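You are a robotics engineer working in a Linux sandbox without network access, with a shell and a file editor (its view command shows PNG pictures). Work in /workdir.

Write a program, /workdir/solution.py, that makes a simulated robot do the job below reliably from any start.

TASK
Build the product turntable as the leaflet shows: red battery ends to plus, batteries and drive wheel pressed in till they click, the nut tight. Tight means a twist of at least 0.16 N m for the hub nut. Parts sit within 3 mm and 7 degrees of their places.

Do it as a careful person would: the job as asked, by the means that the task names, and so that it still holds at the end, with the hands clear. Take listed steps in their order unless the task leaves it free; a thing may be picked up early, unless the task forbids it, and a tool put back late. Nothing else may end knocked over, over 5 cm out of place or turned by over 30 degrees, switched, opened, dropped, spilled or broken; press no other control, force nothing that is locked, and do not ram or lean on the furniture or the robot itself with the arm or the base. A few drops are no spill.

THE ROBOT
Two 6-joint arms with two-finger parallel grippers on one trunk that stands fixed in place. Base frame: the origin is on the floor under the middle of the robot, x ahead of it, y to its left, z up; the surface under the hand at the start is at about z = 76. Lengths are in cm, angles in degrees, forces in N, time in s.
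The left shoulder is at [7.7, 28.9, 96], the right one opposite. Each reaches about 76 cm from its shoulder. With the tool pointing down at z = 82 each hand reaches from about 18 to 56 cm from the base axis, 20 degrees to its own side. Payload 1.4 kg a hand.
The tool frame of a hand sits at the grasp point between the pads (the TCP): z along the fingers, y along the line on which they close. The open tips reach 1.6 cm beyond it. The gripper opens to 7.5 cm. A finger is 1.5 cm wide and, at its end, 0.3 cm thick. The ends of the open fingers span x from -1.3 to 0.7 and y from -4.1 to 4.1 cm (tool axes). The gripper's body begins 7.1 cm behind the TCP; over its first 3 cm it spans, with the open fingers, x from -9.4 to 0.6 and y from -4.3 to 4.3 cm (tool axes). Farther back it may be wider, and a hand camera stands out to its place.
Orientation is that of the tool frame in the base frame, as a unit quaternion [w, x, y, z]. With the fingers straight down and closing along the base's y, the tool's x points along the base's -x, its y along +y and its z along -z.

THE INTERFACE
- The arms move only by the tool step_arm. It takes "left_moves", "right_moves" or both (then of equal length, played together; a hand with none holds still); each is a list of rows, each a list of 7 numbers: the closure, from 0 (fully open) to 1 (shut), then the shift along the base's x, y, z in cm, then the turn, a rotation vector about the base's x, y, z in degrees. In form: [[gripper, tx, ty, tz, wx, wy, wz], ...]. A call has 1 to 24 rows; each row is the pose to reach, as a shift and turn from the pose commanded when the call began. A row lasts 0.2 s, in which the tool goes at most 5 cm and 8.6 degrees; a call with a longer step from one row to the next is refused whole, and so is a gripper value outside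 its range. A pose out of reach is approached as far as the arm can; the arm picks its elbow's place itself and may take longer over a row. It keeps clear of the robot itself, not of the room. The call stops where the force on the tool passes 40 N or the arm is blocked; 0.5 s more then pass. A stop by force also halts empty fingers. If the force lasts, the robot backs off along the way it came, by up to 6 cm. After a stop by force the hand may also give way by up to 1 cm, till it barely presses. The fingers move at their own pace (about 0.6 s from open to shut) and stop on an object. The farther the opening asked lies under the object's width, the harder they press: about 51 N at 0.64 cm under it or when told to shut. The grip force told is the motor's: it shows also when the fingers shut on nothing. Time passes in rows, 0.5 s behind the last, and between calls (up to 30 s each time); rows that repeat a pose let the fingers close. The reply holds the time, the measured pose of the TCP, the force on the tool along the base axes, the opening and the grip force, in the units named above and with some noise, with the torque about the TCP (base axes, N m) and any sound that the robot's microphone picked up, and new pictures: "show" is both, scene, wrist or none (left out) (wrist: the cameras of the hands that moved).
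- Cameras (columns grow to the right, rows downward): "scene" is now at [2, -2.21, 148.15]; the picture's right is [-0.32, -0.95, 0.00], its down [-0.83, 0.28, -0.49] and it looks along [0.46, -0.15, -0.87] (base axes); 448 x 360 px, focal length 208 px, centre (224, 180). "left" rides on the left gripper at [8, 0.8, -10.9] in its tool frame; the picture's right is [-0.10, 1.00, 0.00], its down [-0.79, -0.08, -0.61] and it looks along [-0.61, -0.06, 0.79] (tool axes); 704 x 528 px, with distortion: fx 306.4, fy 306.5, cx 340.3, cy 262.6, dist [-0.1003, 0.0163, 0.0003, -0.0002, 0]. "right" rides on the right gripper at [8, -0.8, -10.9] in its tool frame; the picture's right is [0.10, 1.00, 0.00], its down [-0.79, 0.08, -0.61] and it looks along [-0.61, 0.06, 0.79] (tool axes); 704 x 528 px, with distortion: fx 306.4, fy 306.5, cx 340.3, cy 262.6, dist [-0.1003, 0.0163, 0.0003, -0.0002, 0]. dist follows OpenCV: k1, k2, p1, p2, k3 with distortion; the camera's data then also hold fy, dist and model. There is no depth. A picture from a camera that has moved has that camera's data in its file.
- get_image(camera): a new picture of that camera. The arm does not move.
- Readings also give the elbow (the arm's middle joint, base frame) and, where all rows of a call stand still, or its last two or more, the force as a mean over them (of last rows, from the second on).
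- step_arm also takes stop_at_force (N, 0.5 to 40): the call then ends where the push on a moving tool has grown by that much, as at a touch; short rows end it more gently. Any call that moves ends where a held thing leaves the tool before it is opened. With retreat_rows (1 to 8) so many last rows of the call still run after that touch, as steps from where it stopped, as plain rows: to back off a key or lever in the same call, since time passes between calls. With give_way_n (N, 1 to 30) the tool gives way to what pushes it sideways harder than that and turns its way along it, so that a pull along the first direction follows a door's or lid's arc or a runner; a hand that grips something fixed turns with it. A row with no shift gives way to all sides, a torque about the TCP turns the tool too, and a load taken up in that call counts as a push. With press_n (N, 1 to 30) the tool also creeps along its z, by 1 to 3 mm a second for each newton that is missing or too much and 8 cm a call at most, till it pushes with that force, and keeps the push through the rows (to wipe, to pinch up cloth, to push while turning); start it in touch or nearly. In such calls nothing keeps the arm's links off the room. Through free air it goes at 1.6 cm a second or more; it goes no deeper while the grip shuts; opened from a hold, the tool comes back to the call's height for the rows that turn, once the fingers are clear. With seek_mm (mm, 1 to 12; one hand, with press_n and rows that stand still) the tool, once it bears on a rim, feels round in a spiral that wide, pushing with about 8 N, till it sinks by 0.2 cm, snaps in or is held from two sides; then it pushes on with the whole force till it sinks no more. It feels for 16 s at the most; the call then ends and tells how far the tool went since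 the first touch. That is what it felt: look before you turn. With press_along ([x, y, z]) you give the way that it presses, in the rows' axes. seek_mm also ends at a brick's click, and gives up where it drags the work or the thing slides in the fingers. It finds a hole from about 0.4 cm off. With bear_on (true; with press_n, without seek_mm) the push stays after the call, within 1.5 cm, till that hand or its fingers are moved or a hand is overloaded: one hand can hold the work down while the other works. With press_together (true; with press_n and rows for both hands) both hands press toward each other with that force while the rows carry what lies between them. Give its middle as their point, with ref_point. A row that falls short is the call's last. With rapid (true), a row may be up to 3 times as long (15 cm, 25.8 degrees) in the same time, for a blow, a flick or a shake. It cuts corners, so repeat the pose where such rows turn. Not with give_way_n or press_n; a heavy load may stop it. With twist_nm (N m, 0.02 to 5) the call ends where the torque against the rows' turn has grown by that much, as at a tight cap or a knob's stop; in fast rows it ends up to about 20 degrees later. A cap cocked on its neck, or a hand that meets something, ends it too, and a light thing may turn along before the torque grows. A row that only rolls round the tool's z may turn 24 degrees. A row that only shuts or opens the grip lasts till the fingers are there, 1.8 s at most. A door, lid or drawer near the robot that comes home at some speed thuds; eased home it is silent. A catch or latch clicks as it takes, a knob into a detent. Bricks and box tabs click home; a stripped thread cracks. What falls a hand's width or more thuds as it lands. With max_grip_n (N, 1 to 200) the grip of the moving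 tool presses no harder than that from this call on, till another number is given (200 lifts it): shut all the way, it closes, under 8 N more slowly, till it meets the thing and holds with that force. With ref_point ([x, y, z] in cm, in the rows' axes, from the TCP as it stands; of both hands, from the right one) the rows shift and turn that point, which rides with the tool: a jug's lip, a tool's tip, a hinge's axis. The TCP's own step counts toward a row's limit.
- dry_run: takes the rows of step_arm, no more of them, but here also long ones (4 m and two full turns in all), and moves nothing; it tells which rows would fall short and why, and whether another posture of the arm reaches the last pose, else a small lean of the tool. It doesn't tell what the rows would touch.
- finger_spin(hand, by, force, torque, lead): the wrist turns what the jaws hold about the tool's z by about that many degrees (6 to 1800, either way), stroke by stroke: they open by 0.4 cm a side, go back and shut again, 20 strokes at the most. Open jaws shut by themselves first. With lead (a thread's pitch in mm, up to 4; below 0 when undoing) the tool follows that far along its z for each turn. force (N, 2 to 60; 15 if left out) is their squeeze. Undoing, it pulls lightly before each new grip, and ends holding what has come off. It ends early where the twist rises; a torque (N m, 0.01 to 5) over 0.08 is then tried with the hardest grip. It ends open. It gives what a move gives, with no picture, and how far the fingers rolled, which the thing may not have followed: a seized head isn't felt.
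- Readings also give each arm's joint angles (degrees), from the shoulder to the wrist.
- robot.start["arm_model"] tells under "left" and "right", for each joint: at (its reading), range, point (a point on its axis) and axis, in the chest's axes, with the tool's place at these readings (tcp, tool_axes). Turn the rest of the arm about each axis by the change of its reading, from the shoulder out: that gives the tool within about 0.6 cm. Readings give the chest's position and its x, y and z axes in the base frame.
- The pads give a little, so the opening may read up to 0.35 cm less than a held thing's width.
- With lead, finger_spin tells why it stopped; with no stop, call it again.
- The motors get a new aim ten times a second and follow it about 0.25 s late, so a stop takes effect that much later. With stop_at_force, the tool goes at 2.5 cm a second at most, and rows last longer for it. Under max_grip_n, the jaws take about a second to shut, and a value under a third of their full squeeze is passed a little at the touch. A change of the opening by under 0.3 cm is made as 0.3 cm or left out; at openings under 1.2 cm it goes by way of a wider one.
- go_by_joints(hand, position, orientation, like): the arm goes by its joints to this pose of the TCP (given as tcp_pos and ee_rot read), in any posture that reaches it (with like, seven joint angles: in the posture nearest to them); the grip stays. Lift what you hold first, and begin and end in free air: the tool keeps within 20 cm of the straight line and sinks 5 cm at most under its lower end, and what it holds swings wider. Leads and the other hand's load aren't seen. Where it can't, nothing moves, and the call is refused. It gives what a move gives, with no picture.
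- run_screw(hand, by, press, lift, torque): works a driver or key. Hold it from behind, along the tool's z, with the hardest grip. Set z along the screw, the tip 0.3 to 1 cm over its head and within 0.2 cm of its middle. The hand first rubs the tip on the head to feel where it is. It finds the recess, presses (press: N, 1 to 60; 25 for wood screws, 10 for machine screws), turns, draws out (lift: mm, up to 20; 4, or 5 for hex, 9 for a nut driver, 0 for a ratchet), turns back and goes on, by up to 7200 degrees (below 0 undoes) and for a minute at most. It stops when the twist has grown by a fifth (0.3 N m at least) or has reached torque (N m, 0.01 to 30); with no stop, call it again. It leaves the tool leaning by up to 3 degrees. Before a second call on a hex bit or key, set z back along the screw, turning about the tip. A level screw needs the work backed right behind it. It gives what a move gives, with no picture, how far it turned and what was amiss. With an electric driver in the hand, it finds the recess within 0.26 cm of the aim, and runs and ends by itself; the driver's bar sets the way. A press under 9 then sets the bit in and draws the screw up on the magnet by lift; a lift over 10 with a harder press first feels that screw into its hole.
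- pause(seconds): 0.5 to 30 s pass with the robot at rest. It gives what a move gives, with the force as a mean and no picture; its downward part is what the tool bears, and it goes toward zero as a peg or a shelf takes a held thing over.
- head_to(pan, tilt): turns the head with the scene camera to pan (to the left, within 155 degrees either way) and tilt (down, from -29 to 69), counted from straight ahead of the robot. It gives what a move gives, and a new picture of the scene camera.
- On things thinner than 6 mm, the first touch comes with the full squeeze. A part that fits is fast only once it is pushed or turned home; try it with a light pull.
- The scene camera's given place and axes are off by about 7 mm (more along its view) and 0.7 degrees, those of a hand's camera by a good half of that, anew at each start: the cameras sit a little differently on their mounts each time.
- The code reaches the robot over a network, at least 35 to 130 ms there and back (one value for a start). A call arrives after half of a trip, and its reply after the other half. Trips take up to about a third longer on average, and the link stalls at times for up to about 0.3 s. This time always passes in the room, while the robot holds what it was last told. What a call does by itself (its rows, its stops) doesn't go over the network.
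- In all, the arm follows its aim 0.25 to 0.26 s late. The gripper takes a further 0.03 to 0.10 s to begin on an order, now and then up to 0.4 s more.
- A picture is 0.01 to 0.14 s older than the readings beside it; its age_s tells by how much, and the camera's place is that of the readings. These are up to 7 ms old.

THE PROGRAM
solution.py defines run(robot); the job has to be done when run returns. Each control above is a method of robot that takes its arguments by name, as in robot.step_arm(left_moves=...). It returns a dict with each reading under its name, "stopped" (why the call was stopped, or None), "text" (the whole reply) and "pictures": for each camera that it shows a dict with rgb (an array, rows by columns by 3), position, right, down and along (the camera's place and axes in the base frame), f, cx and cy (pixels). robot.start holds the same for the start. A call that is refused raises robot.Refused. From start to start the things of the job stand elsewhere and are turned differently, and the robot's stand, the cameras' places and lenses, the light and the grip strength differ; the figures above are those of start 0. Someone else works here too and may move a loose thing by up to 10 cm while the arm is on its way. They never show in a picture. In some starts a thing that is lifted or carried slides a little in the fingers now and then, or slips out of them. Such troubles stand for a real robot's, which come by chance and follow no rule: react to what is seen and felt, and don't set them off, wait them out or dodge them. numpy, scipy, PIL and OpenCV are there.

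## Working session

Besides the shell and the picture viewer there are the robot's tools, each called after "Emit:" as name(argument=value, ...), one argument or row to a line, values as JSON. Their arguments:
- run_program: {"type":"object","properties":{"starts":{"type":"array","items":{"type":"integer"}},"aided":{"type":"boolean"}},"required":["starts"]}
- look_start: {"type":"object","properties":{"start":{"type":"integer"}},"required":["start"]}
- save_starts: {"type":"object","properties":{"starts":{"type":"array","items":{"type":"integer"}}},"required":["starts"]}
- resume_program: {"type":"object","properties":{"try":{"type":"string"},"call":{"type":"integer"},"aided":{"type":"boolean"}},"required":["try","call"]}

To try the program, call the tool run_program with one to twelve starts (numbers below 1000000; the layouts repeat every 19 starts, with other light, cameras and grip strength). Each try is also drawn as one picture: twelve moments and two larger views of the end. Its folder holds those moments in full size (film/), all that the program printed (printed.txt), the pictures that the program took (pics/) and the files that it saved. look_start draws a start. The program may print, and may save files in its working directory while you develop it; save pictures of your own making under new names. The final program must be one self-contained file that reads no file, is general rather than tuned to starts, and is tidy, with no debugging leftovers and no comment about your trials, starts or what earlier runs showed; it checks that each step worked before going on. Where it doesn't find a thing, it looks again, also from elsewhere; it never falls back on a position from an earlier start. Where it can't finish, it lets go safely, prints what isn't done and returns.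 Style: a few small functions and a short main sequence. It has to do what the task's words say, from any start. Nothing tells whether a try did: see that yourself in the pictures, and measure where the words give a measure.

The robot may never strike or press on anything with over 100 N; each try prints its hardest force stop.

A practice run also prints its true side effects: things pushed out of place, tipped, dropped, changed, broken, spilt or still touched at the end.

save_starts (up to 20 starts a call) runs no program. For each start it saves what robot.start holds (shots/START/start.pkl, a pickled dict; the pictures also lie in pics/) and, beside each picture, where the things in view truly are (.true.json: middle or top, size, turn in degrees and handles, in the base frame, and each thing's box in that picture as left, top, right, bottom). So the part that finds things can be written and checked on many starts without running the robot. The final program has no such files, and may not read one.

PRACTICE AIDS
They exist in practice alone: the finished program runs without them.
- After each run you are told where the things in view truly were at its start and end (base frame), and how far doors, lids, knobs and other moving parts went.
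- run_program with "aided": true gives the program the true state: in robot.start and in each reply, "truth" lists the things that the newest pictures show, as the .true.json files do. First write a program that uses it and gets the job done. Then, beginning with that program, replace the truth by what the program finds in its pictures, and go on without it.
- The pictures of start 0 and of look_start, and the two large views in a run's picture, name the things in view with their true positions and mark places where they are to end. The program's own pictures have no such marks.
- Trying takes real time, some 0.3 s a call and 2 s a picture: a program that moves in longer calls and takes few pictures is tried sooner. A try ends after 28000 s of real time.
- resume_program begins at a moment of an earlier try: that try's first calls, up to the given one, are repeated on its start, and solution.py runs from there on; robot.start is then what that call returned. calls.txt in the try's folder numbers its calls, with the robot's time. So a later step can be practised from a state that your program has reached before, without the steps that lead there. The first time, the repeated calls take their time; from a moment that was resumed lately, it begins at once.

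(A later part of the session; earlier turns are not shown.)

```bash
cd /workdir && cat src/h_bench.py src/k_nut.py src/z_main.py
```

```text
# ---------------------------------------------------------------- knowing where things are

# What a camera looks at, as an offset from a centre (mirrored for the right arm), and by how much it turns for it.
CLOSE_LOOKS = [((0, 0), 0), ((-2, 2), 55), ((-2, 2), -55)]
SURVEY = CLOSE_LOOKS + [((-9, 16), 0), ((5, 20), 0), ((15, 6), 0)]
WIDE_SURVEY = [((-12, 2), -30), ((-10, 20), 30), ((-4, 34), 0), ((12, 30), -30), ((6, 14), 30), ((20, 12), 0), ((18, -2), 30)]


class Bench:
    """The arms, the product, and the parts that still lie about."""

    def __init__(self, robot):
        self.robot, self.product, self.board, self.ribs = robot, Product(), None, NOTHING
        self.arms = left, right = Arm(robot, "left"), Arm(robot, "right")
        left.other, right.other = right, left
        self.loose = [Part(kind) for kind in PARTS]

    def obstacles(self, but=None):
        return np.vstack([self.product.points(), self.ribs] + [part.points() for part in self.loose if part is not but and part.pose is not None])

    def nearest_first(self, point):
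        return sorted(self.arms, key=lambda arm: norm(arm.chain.foot - point))

    def look_at(self, arm, target, turn, distance, obstacles, floor):
        """A view of the target, from the arm's side or turned from there. None if the arm has no place to look from."""
        wish = rot(Z * turn) @ unit((target - arm.chain.foot) * [1, 1, 0]) * 0.5 - Z
        cost, T = arm.vantage(target, wish, distance, obstacles, floor)
        if np.isfinite(cost):
            arm.other.park()
            with suppress(Trouble):
                arm.travel(T, OPEN)
            return arm.look()

    def look_around(self, arm, centre, looks):
        views = [self.look_at(arm, centre + [x, y * arm.sign, 1], turn, 27, NOTHING, FREE_AIR + 0.5) for (x, y), turn in looks]
        return [view for view in views if view]

    def leads(self):
        """Where to search for the base: at what the head's camera spots, and then all along the bench."""
        for pan in (0, 20, -20):
            for arm in self.arms:
                arm.park()
            view = View(self.robot.head_to(pan=pan, tilt=55)["pictures"]["scene"])
            yield from base_spots(view, self.product, np.array([46, 0, LEVEL]), 26)
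        yield from (np.array([38, y, LEVEL]) for y in (0, 20, -20))

    def set_up(self):
        for centre in self.leads():
            try:
                return self.survey(centre)
            except Trouble as trouble:
                print(f"Looking again: {trouble}.")
        raise Trouble("the base wasn't found")

    def survey(self, centre):
        """Calibrate both arms on the base, and find the parts and the bare board."""
        self.product.pose, all_views = None, []
        for arm in self.arms:
            arm.errors, arm.seen = np.zeros(9), []
        for arm in self.nearest_first(centre):
            views = self.look_around(arm, centre, SURVEY)
            calibrate(arm, views, self.product, centre)
            all_views += views
        views, centre = [view.arm.place_view(view) for view in all_views], self.product.pose[:3, 3]
        self.find_parts(views, self.loose, centre, 42, LEVEL)
        self.board, self.ribs = find_boards(views, centre)

    def find_parts(self, views, parts, centre, reach, level):
        """Give each of these parts the free place at which the views agree best that one of its kind lies."""
        seen = {}
        for part in parts:
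            part.pose = None
        for part in parts:
            kind = part.kind
            if kind.name not in seen:
                seen[kind.name] = [s for view in views for s in sightings(view, kind, centre, reach, level)]
            free = [s for s in seen[kind.name] if not self.is_known(s) and (level > LEVEL or not self.on_base(s.T))]
            support, T = max((agreed(s, free, kind.shape) for s in free), key=lambda entry: entry[0], default=(0, None))
            part.pose = T if support > 0.9 else None
            log('found', kind.name, round(support, 2), T is not None and T[:3, 3], T is not None and T[:3, 2])

    def on_base(self, T):
        return norm((T - self.product.pose)[:2, 3]) < 7.5

    def is_known(self, sighting):
        """Whether a sighting falls on a part whose place is known already."""
        known = [(part.pose, part.shape.radius - 1) for part in self.loose if part.pose is not None]
        known += [(self.product.pose @ T, 0) for _, T in self.product.fitted]
        return any(off_ray(sighting, T[:3, 3]) < max(1.4, radius) for T, radius in known)

    def see_base(self, view):
        """Update the base's pose from a view. Returns whether it shows."""
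        T, quality = find_base(view, self.product, [self.product.pose], 1.5)
        if quality < 0.5:
            T, quality = search_base(view, self.product, self.product.pose[:3, 3], 16)
        log('base', round(quality, 2), None if T is None else gap(self.product.pose, T))
        if quality >= 0.5:
            self.product.pose = pose(T[:3, 3], swing(self.product.pose[:3, 2], T[:3, 2]) @ self.product.pose[:3, :3]) if self.product.covered() else T
        return quality >= 0.5

    def locate_base(self):
        centre = self.product.pose[:3, 3]
        for look in SURVEY:
            for arm in self.nearest_first(centre):
                if any(self.see_base(view) for view in self.look_around(arm, centre, [look])):
                    return
        raise Trouble("the base wasn't found again")

    def inspect(self, part):
        """Look at a part closely from two sides. Returns whether it is there."""
        kind, target, views, seen = part.kind, part.pose[:3, 3], [], []
        level = min(target[2] - kind.shape.resting_height(part.pose[:3, 2]), LEVEL + (7.5 if self.on_base(part.pose) else 0.8))
        target = np.r_[target[:2], level + kind.shape.resting_height(part.pose[:3, 2])]
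        for turn in RANDOM.uniform(-20, 20) + np.array([-45, 45, 0]):
            view = len(seen) < 2 and self.look_at(self.nearest_first(target)[0], target, turn, 17 + 0.8 * kind.shape.radius, self.obstacles(), target[2] + 2)
            if view:
                found = [s for s in sightings(view, kind, target, 5 + kind.shape.radius, level, 8) if off_ray(s, target) < 2.5]
                log('inspect', kind.name, [(s.T[:3, 3], s.T[:3, 2], round(s.quality, 2)) for s in found])
                seen += sorted(found, key=lambda s: off_ray(s, target) / 5 - s.quality)[:1]
                views.append(view)
        T, quality = fused(seen, views, kind.shape) if seen else (None, 0)
        log('fused', T is not None and T[:3, 3], T is not None and T[:3, 2], round(quality, 2), tr(kind.name, near=target))
        if quality > 0.35:
            part.pose = T
        return quality > 0.35

    def locate(self, part):
        """Find a part's exact pose. If it isn't where it was, search around there, then all over the bench, then in the product."""
        if part.pose is not None and self.inspect(part):
            return
        base, top = self.product.pose[:3, 3], LEVEL + (4.9 if self.product.covered() else 1)
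        last = base if part.pose is None else np.r_[part.pose[:2, 3], LEVEL]
        for centre, arms, looks, reach, level in ((last, 1, CLOSE_LOOKS, 18, LEVEL), (base, 2, WIDE_SURVEY, 48, LEVEL), (base, 2, CLOSE_LOOKS, 9, top)):
            views = [view for arm in self.nearest_first(centre)[:arms] for view in self.look_around(arm, centre, looks)]
            self.find_parts(views, [part], centre, reach, level)
            if part.pose is not None and self.inspect(part):
                return
        part.pose = None
        raise Trouble(f"the {part.kind.name} wasn't found")

    def resting_places(self, part):
        """A few places on the bare board that have room for this part, with how cramped they are: the roomiest, and the nearest to both arms."""
        (points, room), size, chosen = self.board, norm(part.shape.profile, axis=1).max(), set()
        room = np.minimum(room, cKDTree(self.obstacles(part)[:, :2]).query(points[:, :2])[0] - 1)
        cramped, far = np.maximum(4.5 - room, 0), np.max([norm(points - arm.chain.foot, axis=1) for arm in self.arms], 0)
        for count, spare, nearness in ((5, 0.7, 0.04), (3, 0.3, 0.5)):
            cost = np.where(room > size + spare, cramped + nearness * far, np.inf)
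            for _ in range(count):
                if np.isfinite(cost).any():
                    chosen.add(cost.argmin())
                    cost[norm(points - points[cost.argmin()], axis=1) < 7] = np.inf
        return [(points[i], cramped[i]) for i in sorted(chosen)]

    def add(self, part, T):
        self.loose.remove(part)
        self.product.fitted.append((part.shape, T))

    def take_back(self, kind):
        """The one part of this kind, counted as loose again if it was the last to be fitted."""
        if self.product.fitted[-1][0] is kind.shape:
            self.loose.append(Part(kind))
            self.loose[-1].pose = self.product.pose @ self.product.fitted.pop()[1]
        return next(part for part in self.loose if part.kind is kind)

    def shows_seated(self, view, shape, T):
        if not view or not self.see_base(view):
            return False
        seen, quality = refit(view, shape.among(solids_at(inv(T), self.product.solids)), self.product.pose @ T, 0.4, [0.15, 0.15, 0.15, 2, 2, 2])
        miss = gap(self.product.pose @ T, seen)
        log('confirm', round(quality, 2), (inv(self.product.pose) @ seen - T)[:3, 3], miss[3:], [rel_truth(k.name) for k in PARTS if k.shape is shape][0])
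        off = off_ray(Sighting(seen, quality, view), apply(self.product.pose, T[:3, 3]))
        return quality > (0.3 if shape.shiny else 0.6) and off < 0.3 and norm(miss[3:5]) < 6

    def confirm(self, arm, part, T):
        """Add a part to the product if it is seen at the pose T in the base, from where the hand is or from two other sides."""
        self.add(part, T)
        target = apply(self.product.pose, T[:3, 3])
        for turn in (None, -50, 50):
            view = arm.look() if turn is None else self.look_at(arm, target, turn, 20, self.obstacles(), FREE_AIR - 2)
            if self.shows_seated(view, part.shape, T):
                return True
        self.product.fitted.pop()
        self.loose.append(part)
        return False


# ---------------------------------------------------------------- tightening the nut

NUT_LOOSE, NUT_HOME, NUT_PITCH = 8.0, 7.28, 0.125
TURNING_GRIPS = grips(UPRIGHT, 2.95, 0.25, (0, 8, 16, 24, 32))
TURNING_OPENING, TIGHT = 5.5, 0.18


def longest_stroke(bench):
    """The arm and the tool's poses in the nut's axes, 10 degrees apart and clockwise, for the best stroke round the hub."""
    strokes, hub, obstacles = [], bench.product.pose @ pose(Z * NUT_LOOSE), bench.obstacles()
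    obstacles = obstacles[norm(obstacles - hub[:3, 3], axis=1) > 1.8]
    for arm in bench.arms:
        for grip in TURNING_GRIPS:
            circle = np.array([turned(Z * -turn) @ grip.T for turn in range(0, 360, 10)])
            costs = arm.costs(hub @ circle, obstacles, LEVEL, grip.width, TURNING_OPENING, 2)
            for first in range(36):
                run = np.roll(costs, -first)[:19]
                run = run[:np.cumprod(run < 4).sum()]
                if len(run) > 3:
                    strokes.append((len(run) / (1 + run.mean()), arm, np.roll(circle, -first, 0)[:len(run)]))
    if not strokes:
        raise Trouble("no arm can turn the hub nut")
    return max(strokes, key=lambda stroke: stroke[0])[1:]


def twist(arm, hub):
    """The torque that the hand feels about the hub's axis."""
    return (arm.moment + np.cross((arm.pose - hub)[:3, 3] / 100, arm.force)) @ hub[:3, 2]


class Wrench:
    """Turns the nut stroke by stroke, and keeps count of the turns and of the twists felt while the nut ran free."""

    def __init__(self, bench):
        self.bench, self.turns, self.free = bench, 0, {}

    def nut(self):
        return pose(Z * max(NUT_HOME, NUT_LOOSE - self.turns * NUT_PITCH))

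    def stroke(self, arm, hub, poses):
        """Turn the gripped nut through one stroke. Returns True as soon as it has twisted back twice running."""
        stride, firm = 3 if self.turns < 4.5 else 1, 0
        for first in range(1, len(poses), stride):
            steps, free = poses[first:first + stride], self.free.setdefault((arm.side, (first - 1) // 3), [])
            arm.glide(moved(hub, -Z * (0.45 if self.turns < 1.5 else 0.1)) @ steps, pace=2)
            self.turns += len(steps) / 36
            log('tw', round(self.turns, 2), round(twist(arm, hub), 2), len(free) and round(np.median(free), 2), arm.force)
            if free and twist(arm, hub) > np.median(free) + TIGHT:
                firm += 1
            else:
                firm = 0
                free.append(twist(arm, hub))
            if firm == 2:
                print(f"The hub nut twists back with {twist(arm, hub) - np.median(free):.2f} N m more than it did running free, after {self.turns:.1f} turns.")
                return True
        return False

    def turn_till_tight(self):
        bench, product, tight = self.bench, self.bench.product, False
        arm, poses = longest_stroke(bench)
        log('stroke', arm.side, len(poses), round(angle(poses[0][:3, 2], -Z)))
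        arm.other.park()
        arm.travel(product.pose @ pose(Z * (NUT_LOOSE + 3.5)) @ poses[0], TURNING_OPENING)
        while not tight:
            if self.turns > 9:
                raise Trouble("the hub nut doesn't get tight")
            if not bench.see_base(arm.look()):
                raise Trouble("the base isn't where it was")
            hub = product.pose @ self.nut()
            arm.straight(hub @ poses[0])
            arm.settle(hub @ poses[0], 0.15)
            arm.set_opening(0, max_grip_n=38)
            if not 2.4 < arm.width < 3.2:
                raise Trouble("the hub nut isn't between the fingers")
            tight = self.stroke(arm, hub, poses)
            log('turns %.2f' % self.turns, arm.width, tr('hub nut', 'turntable base'))
            arm.relax()
            arm.set_opening(TURNING_OPENING)
            arm.glide([backed(arm.pose, 3)] if tight else moved(hub, Z) @ poses[::-1], pace=3)
        return arm


# ---------------------------------------------------------------- the job

def fit_next(bench, seat):
    """Get a part into a seat. After a mishap, free the hand, look where things are and try another way."""
    mishaps = 0
    for _ in range(14):
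        part, hand = easiest_part(bench, seat.kind, mishaps), None
        try:
            bench.locate(part)
            hand = Hand(bench, part, plan(bench, part, seat, mishaps))
            if hand.carry.to_seat:
                return hand.fit(seat)
            hand.relay()
        except Trouble as trouble:
            print(f"Trying again: {trouble}.")
            mishaps += 1
            if hand:
                hand.give_up()
            bench.locate_base()
            if hand and norm((part.pose - bench.product.pose @ seat.T)[:2, 3]) < 2:
                part.pose = bench.product.pose @ seat.T
                if not seat.press and bench.confirm(hand.arm, part, seat.T):
                    return None
    raise Trouble(f"the {seat.kind.name} could not be fitted")


def free_hand(arm):
    """Open fingers that are shut, and take the hand away."""
    with suppress(Trouble):
        if arm.closure == 1:
            arm.relax()
            arm.set_opening(arm.width + ROOM)
        arm.park()


def tighten(bench, seat):
    """Tighten the nut that has been put on, and see that it has run down. If it has come off instead, put it on again."""
    wrench = Wrench(bench)
    for _ in range(4):
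        try:
            arm = wrench.turn_till_tight()
            if bench.confirm(arm, bench.take_back(NUTS), pose(Z * NUT_HOME)):
                return
            raise Trouble("the hub nut is stiff but not seen down on the hub")
        except Trouble as trouble:
            print(f"Trying again: {trouble}.")
            for arm in bench.arms:
                free_hand(arm)
            bench.locate_base()
            nut, arm = bench.take_back(NUTS), bench.nearest_first(bench.product.pose[:3, 3])[0]
            if not bench.confirm(arm, nut, wrench.nut()):
                wrench.turns = 0
                if not bench.confirm(arm, nut, seat.T):
                    fit_next(bench, seat)
    raise Trouble("the hub nut could not be tightened")


def run(robot):
    bench, to_do = Bench(robot), list(SEATS)
    try:
        bench.set_up()
        while to_do:
            fit_next(bench, to_do[0])
            if to_do[0].kind is NUTS:
                tighten(bench, to_do[0])
            to_do.pop(0)
        print("The turntable is built.")
    except Trouble as trouble:
        print(f"Stopped: {trouble}. Not done: {', '.join(seat.kind.name for seat in to_do)}.")
    for arm in bench.arms:
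        free_hand(arm)
```

```bash
cd /workdir && cat src/d_models.py src/d_sorts.py
```

```text
# ---------------------------------------------------------------- the parts

# For each kind of face: how its edges stand out (None: they don't), and the tint that it passes by a threshold.
FACES = {"white": (WHITE, -YELLOW, -0.17), "steel": (ANY, -YELLOW, -0.19),
         "red": (RED, RED, 0.36), "yellow": (YELLOW, YELLOW, 0.46), "gold": (GOLD, YELLOW, 0.42), "teal": (TEAL, -RED, 0.06),
         "brass": (-RED, -RED, -0.55), "dot": (-YELLOW, ANY, -1), "hole": (DARK, ANY, -1), "hollow": (TEAL + DARK, ANY, -1), "bore": (ANY, ANY, -1),
         "plain": (ANY, ANY, -1), "unseen": (None, ANY, -1)}


class Shape:
    """A solid of revolution about z. Its profile runs from the bottom to the top as (radius, height, the face that follows)."""

    def __init__(self, key_face, *profile):
        self.key_face = key_face
        self.profile = np.array([p[:2] for p in profile], float)
        self.faces = [p[2] for p in profile[:-1]]
        self.shiny = "steel" in self.faces
        self.ways = unit(np.diff(self.profile, axis=0))
        self.radius, self.bottom, self.top = self.profile[:, 0].max(), self.profile[0, 1], self.profile[-1, 1]
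        self.solids = [drum(a[0] - 0.03, a[1], b[1]) for a, b in zip(self.profile, self.profile[1:]) if a[0] == b[0]]
        self.points = np.vstack([ring(r, z, 0.9) for r, z in self.profile if r > 0])

    def among(self, solids):
        """The same shape, partly hidden by these solids."""
        shape = copy(self)
        shape.solids = self.solids + solids
        return shape

    def resting_height(self, axis):
        """How far the shape's lowest point lies under its middle when its z points this way."""
        return (self.profile @ [norm(axis[:2]), -axis[2]]).max()

    def edges(self, eye):
        found = [e for i in range(len(self.faces)) for e in self._outline(i, eye)]
        found = np.vstack(found + [e for i in range(1, len(self.faces)) for e in self._circle(i, eye)])
        return found[~occluded(found[:, :3], eye, self.solids)]

    def _normals(self, i, points):
        return unit(points * [1, 1, 0]) * self.ways[i, 1] - Z * self.ways[i, 0]

    def _facing(self, i, points, eye):
        return dot(self._normals(i, points), unit(eye - points))

    def _circle(self, i, eye):
        points = ring(*self.profile[i], 0.2)
        out = unit(points * [1, 1, 0])
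        back, on = (out * r + Z * z for r, z in (-self.ways[i - 1], self.ways[i]))
        before, after = self._facing(i - 1, points, eye), self._facing(i, points, eye)
        below, above = (FACES[face][0] for face in self.faces[i - 1:i + 1])
        cases = [((before > 0) & (after <= 0), back, below), ((after > 0) & (before <= 0), on, above)]
        if self.faces[i - 1] != self.faces[i] and below is not None and above is not None:
            cases.append(((before > 0.15) & (after > 0.15), on, (above - below) / max(1, norm(above - below))))
        return [edge(points, np.cross(Z, out), way, colour)[seen] for seen, way, colour in cases if colour is not None]

    def _outline(self, i, eye):
        (r0, z0), (r1, z1), (dr, dz), colour = self.profile[i], self.profile[i + 1], self.ways[i], FACES[self.faces[i]][0]
        cosine = (r0 + dr * (eye[2] - z0) / max(dz, 1e-6)) / max(norm(eye[:2]), 1e-6)
        if colour is None or z1 - z0 < 0.25 or abs(cosine) > 0.98:
            return []
        sides = [heading(np.degrees(np.arctan2(eye[1], eye[0]) + s * np.arccos(cosine))) for s in (1, -1)]
        return [line_edge(out * r0 + Z * z0, out * r1 + Z * z1, Z * dr - out * dz, colour, 0.16) for out in sides]

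    def likeness(self, view, T, key_samples=0):
        """From 0 to 1: how well the picture's colours suit the shape at T, and how much of it and of its key face shows.
        Steel is grey only where it mirrors what is above it."""
        eye, passed, shown = apply(inv(T), view.T[:3, 3]), {}, []
        for i, face in enumerate(self.faces):
            a, b = self.profile[i:i + 2]
            if norm(b - a) > 0.3:
                points = np.vstack([ring(*(a + (b - a) * share), 0.3) for share in (0.3, 0.7)])
                facing = self._facing(i, points, eye)
                grey = (2 * facing[:, None] * self._normals(i, points) - unit(eye - points)) @ T[2, :3] > 0.15
                uv = view.project(apply(T, points[(facing > 0.25) & (grey | (face != "steel")) & ~occluded(points, eye, self.solids)]))
                shown += list(view.shows(uv))
                colours, (_, tint, least) = view.sample(uv[view.shows(uv)]), FACES[face]
                faded = least * np.clip((colours.mean(1) / 70) ** 2, 0.4, 1)
                passed.setdefault(face, []).extend(np.log(colours + 15) @ tint > np.minimum(least, faded))
        shares = [np.mean(p) / 0.75 for p in passed.values() if len(p) > 5]
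        return min(shares + [1, (len(passed[self.key_face]) + 1) / (key_samples + 1)]) * min(1, np.sum(shown) / (0.75 * len(shown) + 1))


BATTERY = Shape("red", (0, -2.5, "plain"), (0.5, -2.5, "white"), (0.7, -2.48, "white"), (0.7, 1.0, "red"), (0.7, 2.38, "red"),
                (0.5, 2.4, "unseen"), (0, 2.4))
MOTOR = Shape("gold", (0, -1.05, "steel"), (1.25, -1.05, "steel"), (1.25, 0.2, "gold"), (1.25, 0.93, "steel"), (1.22, 1.05, "steel"),
              (0.19, 1.05, "plain"), (0.19, 2.1, "plain"), (0, 2.25))
WHEEL = Shape("red", (0, -0.55, "brass"), (0.65, -0.55, "red"), (1.08, -0.55, "red"), (1.35, -0.28, "red"), (1.35, 0.28, "red"),
              (1.08, 0.55, "red"), (0.65, 0.55, "brass"), (0, 0.55))
ROLLER = Shape("yellow", (0, -0.9, "dot"), (0.3, -0.9, "yellow"), (0.88, -0.9, "yellow"), (1, -0.78, "yellow"), (1, 0.78, "yellow"),
               (0.88, 0.9, "yellow"), (0.3, 0.9, "dot"), (0, 0.9))
PLATTER = Shape("white", (0, -1.45, "unseen"), (4.6, -1.45, "unseen"), (4.6, -0.43, "unseen"), (8.5, -0.43, "white"), (8.5, -0.03, "white"),
                (2.2, -0.03, "plain"), (2.2, 1.45, "plain"), (1.2, 1.45, "unseen"), (0.8, 1.45, "white"), (0.63, 1.45, "hole"), (0, 1.45))
NUT = Shape("steel", (0, -0.75, "bore"), (0.45, -0.75, "steel"), (0.9, -0.75, "plain"), (0.9, -0.25, "steel"), (1.46, -0.25, "plain"),
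            (1.46, 0.6, "steel"), (1.32, 0.75, "steel"), (0.43, 0.75, "bore"), (0, 0.75))
PLINTH = Shape("teal", (0, -2.15, "hollow"), (2.26, -2.15, "teal"), (2.7, -2.15, "teal"), (2.7, 2.08, "teal"), (2.63, 2.15, "teal"), (0, 2.15))

BAYS = [pose([-1.2, y, 0]) for y in (2.71, -2.71)]
POCKETS = [pose(heading(turn) * 6.01, rot(Z * turn)) for turn in (61.9, 180, -61.9)]
MOTOR_RING = X * 5.98


class Product:
    """The turntable's base with the parts fitted to it so far. Its x points the way of the batteries' plus ends."""

    def __init__(self):
        self.pose, self.fitted = None, []
        self.solids = [drum(0.6, 0, 6.3), drum(0.42, 0, 7.7), drum(1.6, 0, 1.65, pose(MOTOR_RING))]
        edges = [circle_edge(Z * 2, 8.5, DARK, 0.36), circle_edge(Z * 2, 8.11, DARK, 0.36), circle_edge(Z * 7.9, 0.3, ANY),
                 circle_edge(MOTOR_RING + Z * 1.69, 1.27, DARK), circle_edge(MOTOR_RING + Z * 1.69, 1.6, LIGHT)]
        self.outer_rim = len(edges[0])
        blocks = [(T, 2.59, 2.92, -0.61, 0.61, 2.41) for T in BAYS]
        blocks += [(T, 1.49, 2.11, *y, 1.96) for T in BAYS for y in ((0.75, 1.06), (-1.06, -0.75))]
        blocks += [block for T in POCKETS for block in ((T, -1.32, 1.32, 1.11, 1.37, 3.52), (T, 1.05, 1.32, -1.11, 1.11, 2.93))]
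        for T, *sizes, top in blocks:
            for side in (T, T @ turned(Z * 180)):
                self.solids.append(box(*sizes, 0, top, side))
                edges.append(placed(side, rectangle_edge(*sizes, top, LIGHT)))
        for T in BAYS:
            edges += [placed(T, rectangle_edge(-2.3, 0.72, -0.56, 0.56, 1.25, WHITE)), placed(T, rectangle_edge(0.72, 2.3, -0.51, 0.51, 1.25, RED))]
        self.solids += [box(-1.32, 1.32, -1.37, 1.37, 0, 2.5, T) for T in POCKETS]
        self.bare_edges = np.vstack(edges)
        self.bare_points = np.vstack([self.bare_edges[::2, :3]] + [ring(0.6, z, 1) for z in np.arange(2, 8.5, 0.98)])

    def edges(self, eye):
        found, solids = self.bare_edges, self.solids + [s for shape, T in self.fitted for s in solids_at(T, shape.solids)]
        near_rim = (np.arange(len(found)) < self.outer_rim) & (((eye - found[:, :3]) * found[:, 6:9]).sum(1) < 0)
        found = np.vstack([found[~near_rim]] + [placed(T, shape.edges(apply(inv(T), eye))) for shape, T in self.fitted if shape is PLATTER])
        return found[~occluded(found[:, :3], eye, solids)]

    def covered(self):
        return any(shape is PLATTER for shape, _ in self.fitted)

    def points(self):
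        return apply(self.pose, np.vstack([self.bare_points] + [apply(T, shape.points) for shape, T in self.fitted]))


# ---------------------------------------------------------------- how each kind of part is found, held and fitted

# The patch of colour by which a part is first noticed: where it lies along the part's axis and over the table, and how far off it may lead.
Mark = namedtuple("Mark", "colour radius offset height slide least candidates")
Grip = namedtuple("Grip", "T width side cost")
# postures: the ways that its axis may point as it lies about. rests: those in which it may be let go; from a leaning one it tips over.
Kind = namedtuple("Kind", "name shape mark postures grips rests reversible squeeze", defaults=[200])
# funnel: pairs of how far a part misses its seat and how high over it it is held up then. press: the most N that a click takes.
# side: the only side by which it can be held in there. doubt: how far off it may be seen, across and along the camera's ray.
Seat = namedtuple("Seat", "kind T funnel press side doubt", defaults=[0, None, (0.08, 0.22)])
UPRIGHT, HEAD_FIRST, FOOT_FIRST, BY_ENDS = np.eye(4), turned(Y * 90), turned(Y * -90), turned(X * 90)


def grips(side, width, depth, leans, shifts=(0,), cost=0, short=0.3):
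    """Tool poses in a part's axes that come from one side. The fingertips' lowest corner lies depth beyond the part's middle, and at least short beside it."""
    found = []
    for lean in sorted({sign * lean for lean in leans for sign in (1, -1)}):
        R, sign = rot(Y * lean) @ DOWN, -1 if lean > 0 else 1
        corner = X * sign * -max(short, TIP_HALF - abs(lean) / 60) - Z * depth
        for shift in shifts:
            found.append(Grip(side @ pose(corner + X * shift - R @ [sign * TIP_HALF, 0, TIP], R), width, side, cost + abs(shift)))
    return found


def flat(step, circle=360):
    return [heading(turn) for turn in range(0, circle, step)]


def leaning(degrees, step):
    return [rot(Z * turn) @ rot(Y * degrees) @ Z for turn in range(0, 360, step)]


BATTERIES = Kind("battery", BATTERY, Mark(RED, 0.7, 1.7, 0.7, 0.5, 0.08, 6), flat(15),
                 [g for side in (HEAD_FIRST, FOOT_FIRST) for g in grips(side, 1.4, 0.42, (0, 10, 20, 30, 38, 45, 51), (0, 0.4, -0.4))]
                 + [g for skew in (0, 13, -13, 18, -18, 26, -26)
                    for g in grips(BY_ENDS @ turned(Z * skew), 5.1, 0.42, (0, 38, 45, 49, 51), cost=2 + abs(skew) / 8, short=0)]
                 + [g for skew in (16, -16) for g in grips(BY_ENDS @ turned(Z * skew), 5.1, 0.42, (50,), cost=8)],
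                 flat(30), False)
MOTORS = Kind("motor", MOTOR, Mark(GOLD, 0.6, 0.55, 1.2, 1.4, 0.08, 8), [Z] + leaning(28, 60) + flat(24),
              grips(UPRIGHT, 2.5, -0.15, (0, 12, 24, 35)) + grips(UPRIGHT, 2.5, 0.4, (0, 12, 24, 35))
              + [g for side in (HEAD_FIRST, FOOT_FIRST) for g in grips(side, 2.5, 0.6, (0, 12, 24, 35))],
              [Z] + leaning(20, 45) + flat(45), False)
WHEELS = Kind("drive wheel", WHEEL, Mark(RED, 1.4, 0, 0.55, 0.8, 0.06, 5), [Z], grips(UPRIGHT, 2.7, 0.3, (0, 8, 16, 24, 32)), [Z], True)
ROLLERS = Kind("roller", ROLLER, Mark(YELLOW, 1.0, 0, 1.0, 0.5, 0.08, 7), [Z] + flat(20, 180),
               grips(BY_ENDS, 1.8, 0.15, (0, 18, 34)) + grips(UPRIGHT, 2.0, 0.45, (0, 12, 24, 35, 44, 51), cost=1)
               + grips(HEAD_FIRST, 2.0, 0.55, (0, 12, 24, 35), cost=1), flat(30, 180) + leaning(70, 30), True)
PLATTERS = Kind("platter", PLATTER, Mark(WHITE, 8.5, 0, 1.45, 4, 0.08, 2), [Z], grips(UPRIGHT, 4.4, -0.25, (0, 8, 16, 24, 32)), [Z], False)
NUTS = Kind("hub nut", NUT, Mark(DARK, 0.42, 0.75, 1.4, 0.8, 0.14, 14), [Z, -Z] + leaning(34, 45) + flat(30),
            grips(UPRIGHT, 2.95, 0.55, (0, 8, 16, 24, 32, 40, 48)) + grips(turned(X * 180), 2.95, 0.55, (0, 20, 38, 50)), [Z] + leaning(20, 45) + flat(45), False)
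PLINTHS = Kind("plinth", PLINTH, Mark(TEAL, 2.7, 0, 2.15, 2.5, 0.08, 3), [Z, -Z] + flat(30),
               grips(UPRIGHT, 5.4, 0.5, (0, 10, 20, 30, 38, 45, 51, 57, 63))
               + [g for side in (HEAD_FIRST, FOOT_FIRST) for g in grips(side, 5.4, 0.7, (0, 20, 38, 50), cost=1)],
               [Z] + leaning(20, 45) + flat(45), False, 35)
# The parts in the order in which they are told apart: the plainest to see first.
PARTS = [PLATTERS, PLINTHS, WHEELS, BATTERIES, BATTERIES, ROLLERS, ROLLERS, ROLLERS, MOTORS, NUTS]
# The leaflet's steps.
SEATS = [*(Seat(BATTERIES, bay @ pose(Z * 1.95, rot(Y * 90)), [(0.13, 0.45), (0.16, 1.15)], press=20) for bay in BAYS),
         Seat(MOTORS, pose(MOTOR_RING + Z * 1.8), [(0.13, 0), (0.15, 0.87)]),
         Seat(WHEELS, pose(MOTOR_RING + Z * 3.7), [(0.16, 0.1), (0.2, 0.8), (0.35, 0.95)], press=28),
         *(Seat(ROLLERS, pocket @ pose(Z * 3.4, rot(Y * 90)), [(0.22, 0.05), (0.25, 0.55)], side=BY_ENDS) for pocket in POCKETS),
         Seat(PLATTERS, pose(Z * 4.9), [(0.07, 0), (0.09, 2.15), (0.3, 2.15), (0.38, 3.55)], doubt=(0.18, 0.22)),
         Seat(NUTS, pose(Z * 8.0), [(0.14, 0), (0.17, 0.67)], doubt=(0.08, 0.45)),
         Seat(PLINTHS, pose(Z * 7.02), [(0.16, 0), (0.2, 1.48), (0.8, 1.48), (0.9, 3.2)])]


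class Part:
    def __init__(self, kind):
        self.kind, self.shape, self.pose = kind, kind.shape, None
        self.failures = np.zeros(2 * len(kind.grips))  # for each arm and grip

    def points(self):
        return apply(self.pose, self.shape.points)
```

```bash
cd /workdir && cat src/e_find.py src/i_plan.py
```

```text
# ---------------------------------------------------------------- finding things

Sighting = namedtuple("Sighting", "T quality view")
BOARDS = [(np.array([56, 29]), [1, 0.3, -1]), (np.array([22, 7]), [1, -1.15, 0])]  # sizes and tints


def from_above(view, centre, reach, z, step):
    """The picture laid out on the level z around a centre: points, log colours, and which of them show."""
    steps = np.arange(-reach, reach, step)
    points = np.stack([*np.meshgrid(centre[0] + steps, centre[1] + steps), np.full((len(steps),) * 2, z)], -1)
    local = apply(inv(view.T), points)
    uv = view.pixels(local)
    steep = np.minimum(local[..., 2], view.T[2, 3] - z) > 0.5 * norm(local, axis=2)
    return points, np.log(view.sample(uv) + 15), view.shows(uv) & steep


def spots(view, colour, radius, z, centre, reach, count):
    """The places on the level z where a patch of this colour and radius stands out most."""
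    step = np.clip(radius / 4, 0.2, 0.6)
    points, colours, shown = from_above(view, centre, reach, z, step)
    size, shown = radius / step, shown.astype(np.float32)
    tint = (colours @ colour).astype(np.float32) * shown
    near, far = (cv2.GaussianBlur(tint, (0, 0), s * size) / (cv2.GaussianBlur(shown, (0, 0), s * size) + 1e-4) for s in (0.6, 1.3))
    strength = (near - far) * shown
    peaks = (strength == cv2.dilate(strength, np.ones((int(2 * size) + 3,) * 2))) & (strength > 0.04)
    order = np.argsort(-strength[peaks])[:count]
    return points[peaks][order], strength[peaks][order]


def ranked(view, model, guesses, reach):
    """The guesses, each slid over the picture by up to reach cm to where it suits best; the most promising first."""
    scored = []
    for T in guesses:
        pixels = reach * view.f[0] / norm(T[:3, 3] - view.T[:3, 3])
        shift, score = best_shift(view, T, model(apply(inv(T), view.T[:3, 3])), 2 * round(pixels / 2 + 0.5))
        scored.append((score, slid(view, T, shift)))
    return [T for score, T in sorted(scored, key=lambda entry: -entry[0]) if score > 0.2]


def best_of(fits):
    return max(fits, key=lambda fit: fit[1], default=(None, 0.0))


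def fit_part(views, shape, T, slack, trust=0, **options):
    """Fit a shape by its edges and judge it by its colours as well, which count for no less than trust."""
    T, quality = fit_pose(views, shape.edges, T, slack, **options)
    return T, quality * max(trust, *(shape.likeness(view, T) for view in views))


def merit(shape, sighting):
    """Of two postures that fit about as well, the one that explains more edges is the better, or else the upright one."""
    return sighting.quality * len(shape.edges(apply(inv(sighting.T), sighting.view.T[:3, 3]))) ** 0.4 * (1 + 0.01 * sighting.T[2, 2])


def sightings(view, kind, centre, reach, level, tries=3):
    """What looks like this kind of part near a centre, lying about on that level."""
    shape, mark, found = kind.shape, kind.mark, []
    places, strengths = spots(view, mark.colour, mark.radius, level + mark.height, centre, reach, mark.candidates)
    for place in [*places[strengths > mark.least], np.r_[centre[:2], level + mark.height]]:
        ray = unit(place - view.T[:3, 3])
        marks = [place + ray * (level + shape.resting_height(axis) + mark.offset * axis[2] - place[2]) / ray[2] for axis in kind.postures]
        guesses = ranked(view, shape.edges, [along(p - mark.offset * axis, axis) for p, axis in zip(marks, kind.postures)], mark.slide)
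        fits = [Sighting(*fit_part([view], shape, T, [0.3, 0.3, 0.3, 6, 6, 6], reaches=(4, 3, 2)), view)
                for T in guesses[:tries] if shape.likeness(view, T, 8) > 0.3]
        found += sorted(fits, key=lambda fit: merit(shape, fit))[-1:]
    return [sighting for sighting in found if sighting.quality > 0.25]


def firmness(sighting):
    """A sighting fixes a place well across its ray and poorly along it."""
    ray = unit((sighting.T - sighting.view.T)[:3, 3])
    return np.eye(3) - 0.7 * np.outer(ray, ray)


def off_ray(sighting, point):
    return norm(firmness(sighting) @ (sighting.T[:3, 3] - point))


def agreed(sighting, others, shape):
    """How well the other sightings bear this one out, and its pose moved to where their rays meet."""
    point = sighting.T[:3, 3]
    for _ in range(2):
        near = sorted((s for s in others if s is sighting or off_ray(s, point) < 0.9 + shape.radius / 4), key=lambda s: -s.quality)
        weights = [firmness(s) @ firmness(s) * s.quality ** 2 for s in near]
        point = np.linalg.solve(sum(weights), sum(W @ s.T[:3, 3] for W, s in zip(weights, near)))
    return sum(s.quality for s in near[:3]) + sighting.quality, pose(point, sighting.T[:3, :3])


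def refit(view, shape, T, slide, slack, trust=0):
    """The pose of a shape that lies within about slide cm of T in the picture, and the quality of that fit."""
    guesses = [T] + ranked(view, shape.edges, [T], slide)
    return best_of(fit_part([view], shape, guess, slack, trust, prior=guess, reaches=(4, 3, 2, 2)) for guess in guesses)


def fused(seen, views, shape):
    """The pose that the views bear out best of those in which a part was seen, either end first, and its quality.
    Each view is turned by what it takes for its ray to meet the others."""
    slack, views = [0.3, 0.3, 0.3, 8, 8, 8], [copy(view) for view in views]
    readings = [[Sighting(*refit(view, shape, lead.T @ turned(X * flip), 1.2, slack), view) for view in views] for lead in seen for flip in (0, 180)]
    log('readings', [(round(float(angle(r[0].T[:3, 2], Z))), round(sum(merit(shape, s) for s in r), 1)) for r in readings])
    seen = sorted(max(readings, key=lambda reading: sum(merit(shape, s) for s in reading)), key=lambda s: -s.quality)
    seen = [s for s in seen if s.quality >= 0.6 * seen[0].quality]
    point = agreed(seen[0], seen, shape)[1][:3, 3]
    for sighting in seen:
        eye = sighting.view.T[:3, 3]
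        sighting.view.T = pose(eye, swing(sighting.T[:3, 3] - eye, point - eye) @ sighting.view.T[:3, :3])
    return best_of(fit_part([s.view for s in seen], shape, pose(point, T[:3, :3]), slack, reaches=(4, 3, 2, 2)) for T, _, _ in seen)


def base_spots(view, product, centre, reach):
    """The two places at which a disc of the product's size and colour stands out best from what lies all around it."""
    colour, height = (WHITE, 4.9) if product.covered() else (DARK, 1.5)
    places, _, shown = from_above(view, centre, reach, LEVEL + height, 1)
    places, found = places[shown], []
    inside, outside = (view.project(places[:, None] + np.vstack([ring(r, 0, 2) for r in radii])) for radii in ((3, 5.5, 7.4), (10.2,)))
    inside, outside = (np.where(view.shows(uv), np.log(view.sample(uv) + 15) @ colour, np.nan) for uv in (inside, outside))
    whole = (np.isnan(inside).mean(1) < 0.5) & (np.isnan(outside).mean(1) < 0.55)
    places, inside, outside = places[whole], inside[whole], outside[whole]
    score = np.nanmean(inside, 1) - np.nanmean(outside, 1) + np.nanpercentile(inside, 35, 1) - np.nanpercentile(outside, 70, 1)
    while len(found) < 2 and score.max(initial=0) > 0.3:
        found.append(places[score.argmax()] - Z * height)
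        score[norm(places - found[-1], axis=1) < 11] = 0
    return found


def find_base(view, product, guesses, reach):
    """The base's pose in a hand camera's picture, and the quality of that fit."""
    guesses = [moved(T, (T - view.T)[:3, 3] * farther) for T in guesses for farther in (0, 0.05, -0.05)]
    fit = None, 0.0
    for T in ranked(view, product.edges, guesses, reach)[:4]:
        if fit[1] < 0.7:
            T, quality = fit_pose([view], product.edges, T, [2, 2, 2, 6, 6, 6], (6, 6, 4, 3, 2, 2))
            shown = in_picture(view, T, product.edges(apply(inv(T), view.T[:3, 3])))[2].mean()
            fit = best_of([fit, (T, quality * min(1, shown / 0.45))])
    return fit


def search_base(view, product, centre, reach):
    places = base_spots(view, product, centre, reach)
    return find_base(view, product, [pose(place, rot(Z * turn)) for place in places for turn in range(0, 360, 8)], 1.8)


def find_rectangle(points, tint, size):
    """The pose of the rectangle of this size along whose edges a picture from above has most tint inside against outside."""
    tint, scored = tint.filled(np.ma.median(tint)).astype(np.float32), []
    tint = tint.clip(*np.percentile(tint, (25, 99)))
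    for R in (rot(Z * turn) for turn in np.arange(0, 180, 1.5)):
        depth = (size / 2 - abs((points - points.mean((0, 1))) @ R)[..., :2]).min(-1)
        inside, outside = (abs(depth - middle) < 0.7 for middle in (0.7, -0.7))
        score = cv2.filter2D(tint, -1, inside / inside.sum() - outside / outside.sum(), borderType=cv2.BORDER_REPLICATE)
        scored.append((pose(points.reshape(-1, 3)[score.argmax()], R), score.max()))
    return best_of(scored)[0]


def find_boards(views, centre):
    """Points of the work board with their distance from its edge, and points of the ribbed parts board that lies on it."""
    layers = [from_above(view, centre, 38, LEVEL, 0.4) for view in views]
    colours = np.ma.median(np.ma.array([c for _, c, _ in layers], mask=[np.dstack([~shown] * 3) for _, _, shown in layers]), 0)
    points, boards = layers[0][0], []
    for size, tint in BOARDS:
        depth = (size / 2 - abs(apply(inv(find_rectangle(points, (colours * tint).sum(2), size)), points))[..., :2]).min(-1)
        colours[depth < 0], inside = np.ma.masked, depth[::3, ::3] > 0
        boards.append((points[::3, ::3][inside], depth[::3, ::3][inside]))
    return boards[0], boards[1][0] + Z * 0.6


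# ---------------------------------------------------------------- choosing arm and grip

ROOM, LEAST_ROOM = 1.2, 0.6  # how much wider than a part the fingers open to take it and to let it go
RELAY = 6  # the cost of setting a part down on the way
Holds = namedtuple("Holds", "costs poses")
Carry = namedtuple("Carry", "arm grip way start end to_seat")


def alike(kind, T):
    """The poses in which a part looks as it does at T."""
    up = T[2, :3]
    T = T @ turned(Z * np.degrees(np.arctan2(up[1], up[0])))
    return np.array([T @ turned(X * flip) @ turned(Z * turn) for flip in (0, 180)[:1 + kind.reversible] for turn in range(0, 360, 10)])


def holds(arms, kind, T, obstacles, room, lift=3, shuffle=0, sight=0.15):
    """For each arm and grip: the lowest cost of holding a part at T that way, and the part's pose for it.
    shuffle lets other holds get a turn; sight is how much it counts that the camera looks down steeply."""
    poses, floor = alike(kind, T), T[2, 3] - kind.shape.resting_height(T[:3, 2])
    costs = np.array([arm.costs(poses @ grip.T, obstacles, floor, grip.width, grip.width + room, lift) + grip.cost / 2
                      + sight * (np.maximum(angle((poses @ grip.T @ arm.mount - poses)[:, :3, 3], Z) - 42, 0) / 10) ** 2
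                      for arm in arms for grip in kind.grips])
    costs += min(shuffle, 2.5) * (RANDOM.random((len(costs), 1)) + np.cos(np.linspace(0, 4 * np.pi, len(poses)) + RANDOM.uniform(0, 7)) / 2)
    return Holds(costs.min(1), poses[costs.argmin(1)])


def easiest_part(bench, kind, shuffle):
    """The part of this kind that is easiest to take; first of all one that has been left in the base."""
    def cost(part):
        if part.pose is None:
            return np.inf
        return min(99, holds(bench.arms, kind, part.pose, bench.obstacles(part), ROOM, 3, shuffle).costs.min()) - 100 * bench.on_base(part.pose)

    return min((part for part in bench.loose if part.kind is kind), key=cost)


def relays(bench, part, fitting):
    """For each way of resting a part on the board: its holds as it is set down, and the cost from there to its seat."""
    kind, obstacles, setting, taking = part.kind, bench.obstacles(part), [], []
    for place, cramped in bench.resting_places(part):
        for axis in kind.rests:
            settled = Z if axis[2] > 0.7 else unit(axis * [1, 1, 0])
            let_go, lying = (along(place + Z * kind.shape.resting_height(a), a) for a in (axis, settled))
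            setting.append(holds(bench.arms, kind, let_go, obstacles, LEAST_ROOM))
            taking.append(holds(bench.arms, kind, lying, obstacles, ROOM).costs + RELAY + cramped + angle(axis, settled) / 15)
    direct = [(costs + fitting.costs).min() for costs in taking]
    return [(here, min(rest, *((costs + there.costs).min() + more for there, more in zip(setting, direct))))
            for here, costs, rest in zip(setting, taking, direct)]


def plan(bench, part, seat, shuffle):
    """The first carry on the easiest way of a part to its seat, which may lead over resting places."""
    kind, obstacles = part.kind, bench.obstacles(part)
    taking = holds(bench.arms, kind, part.pose, obstacles, ROOM, 3, shuffle)
    taking.costs[:] += part.failures ** 2
    fitting = holds(bench.arms, kind, bench.product.pose @ seat.T, obstacles, LEAST_ROOM, seat.funnel[-1][1] + 1.1, shuffle, 1)
    fitting.costs[[seat.side is not None and grip.side is not seat.side for grip in kind.grips] * 2] = np.inf
    ends = [(fitting, 0)]
    if (taking.costs + fitting.costs).min() > RELAY + 2:
        ends += relays(bench, part, fitting)
    costs = np.array([taking.costs + end.costs + rest for end, rest in ends])
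    if not np.isfinite(costs.min()):
        raise Trouble(f"no arm can take the {kind.name} to its place")
    to, way = np.unravel_index(costs.argmin(), costs.shape)
    arm, grip = divmod(way, len(kind.grips))
    log('plan', kind.name, 'to', to, bench.arms[arm].side, 'grip', grip, 'take %.1f end %.1f total %.1f direct %.1f' % (taking.costs[way], ends[to][0].costs[way], costs.min(), costs[0].min()), ends[to][0].poses[way][:3, 3], ends[to][0].poses[way][:3, 2])
    return Carry(bench.arms[arm], kind.grips[grip], way, taking.poses[way], ends[to][0].poses[way], to == 0)
```

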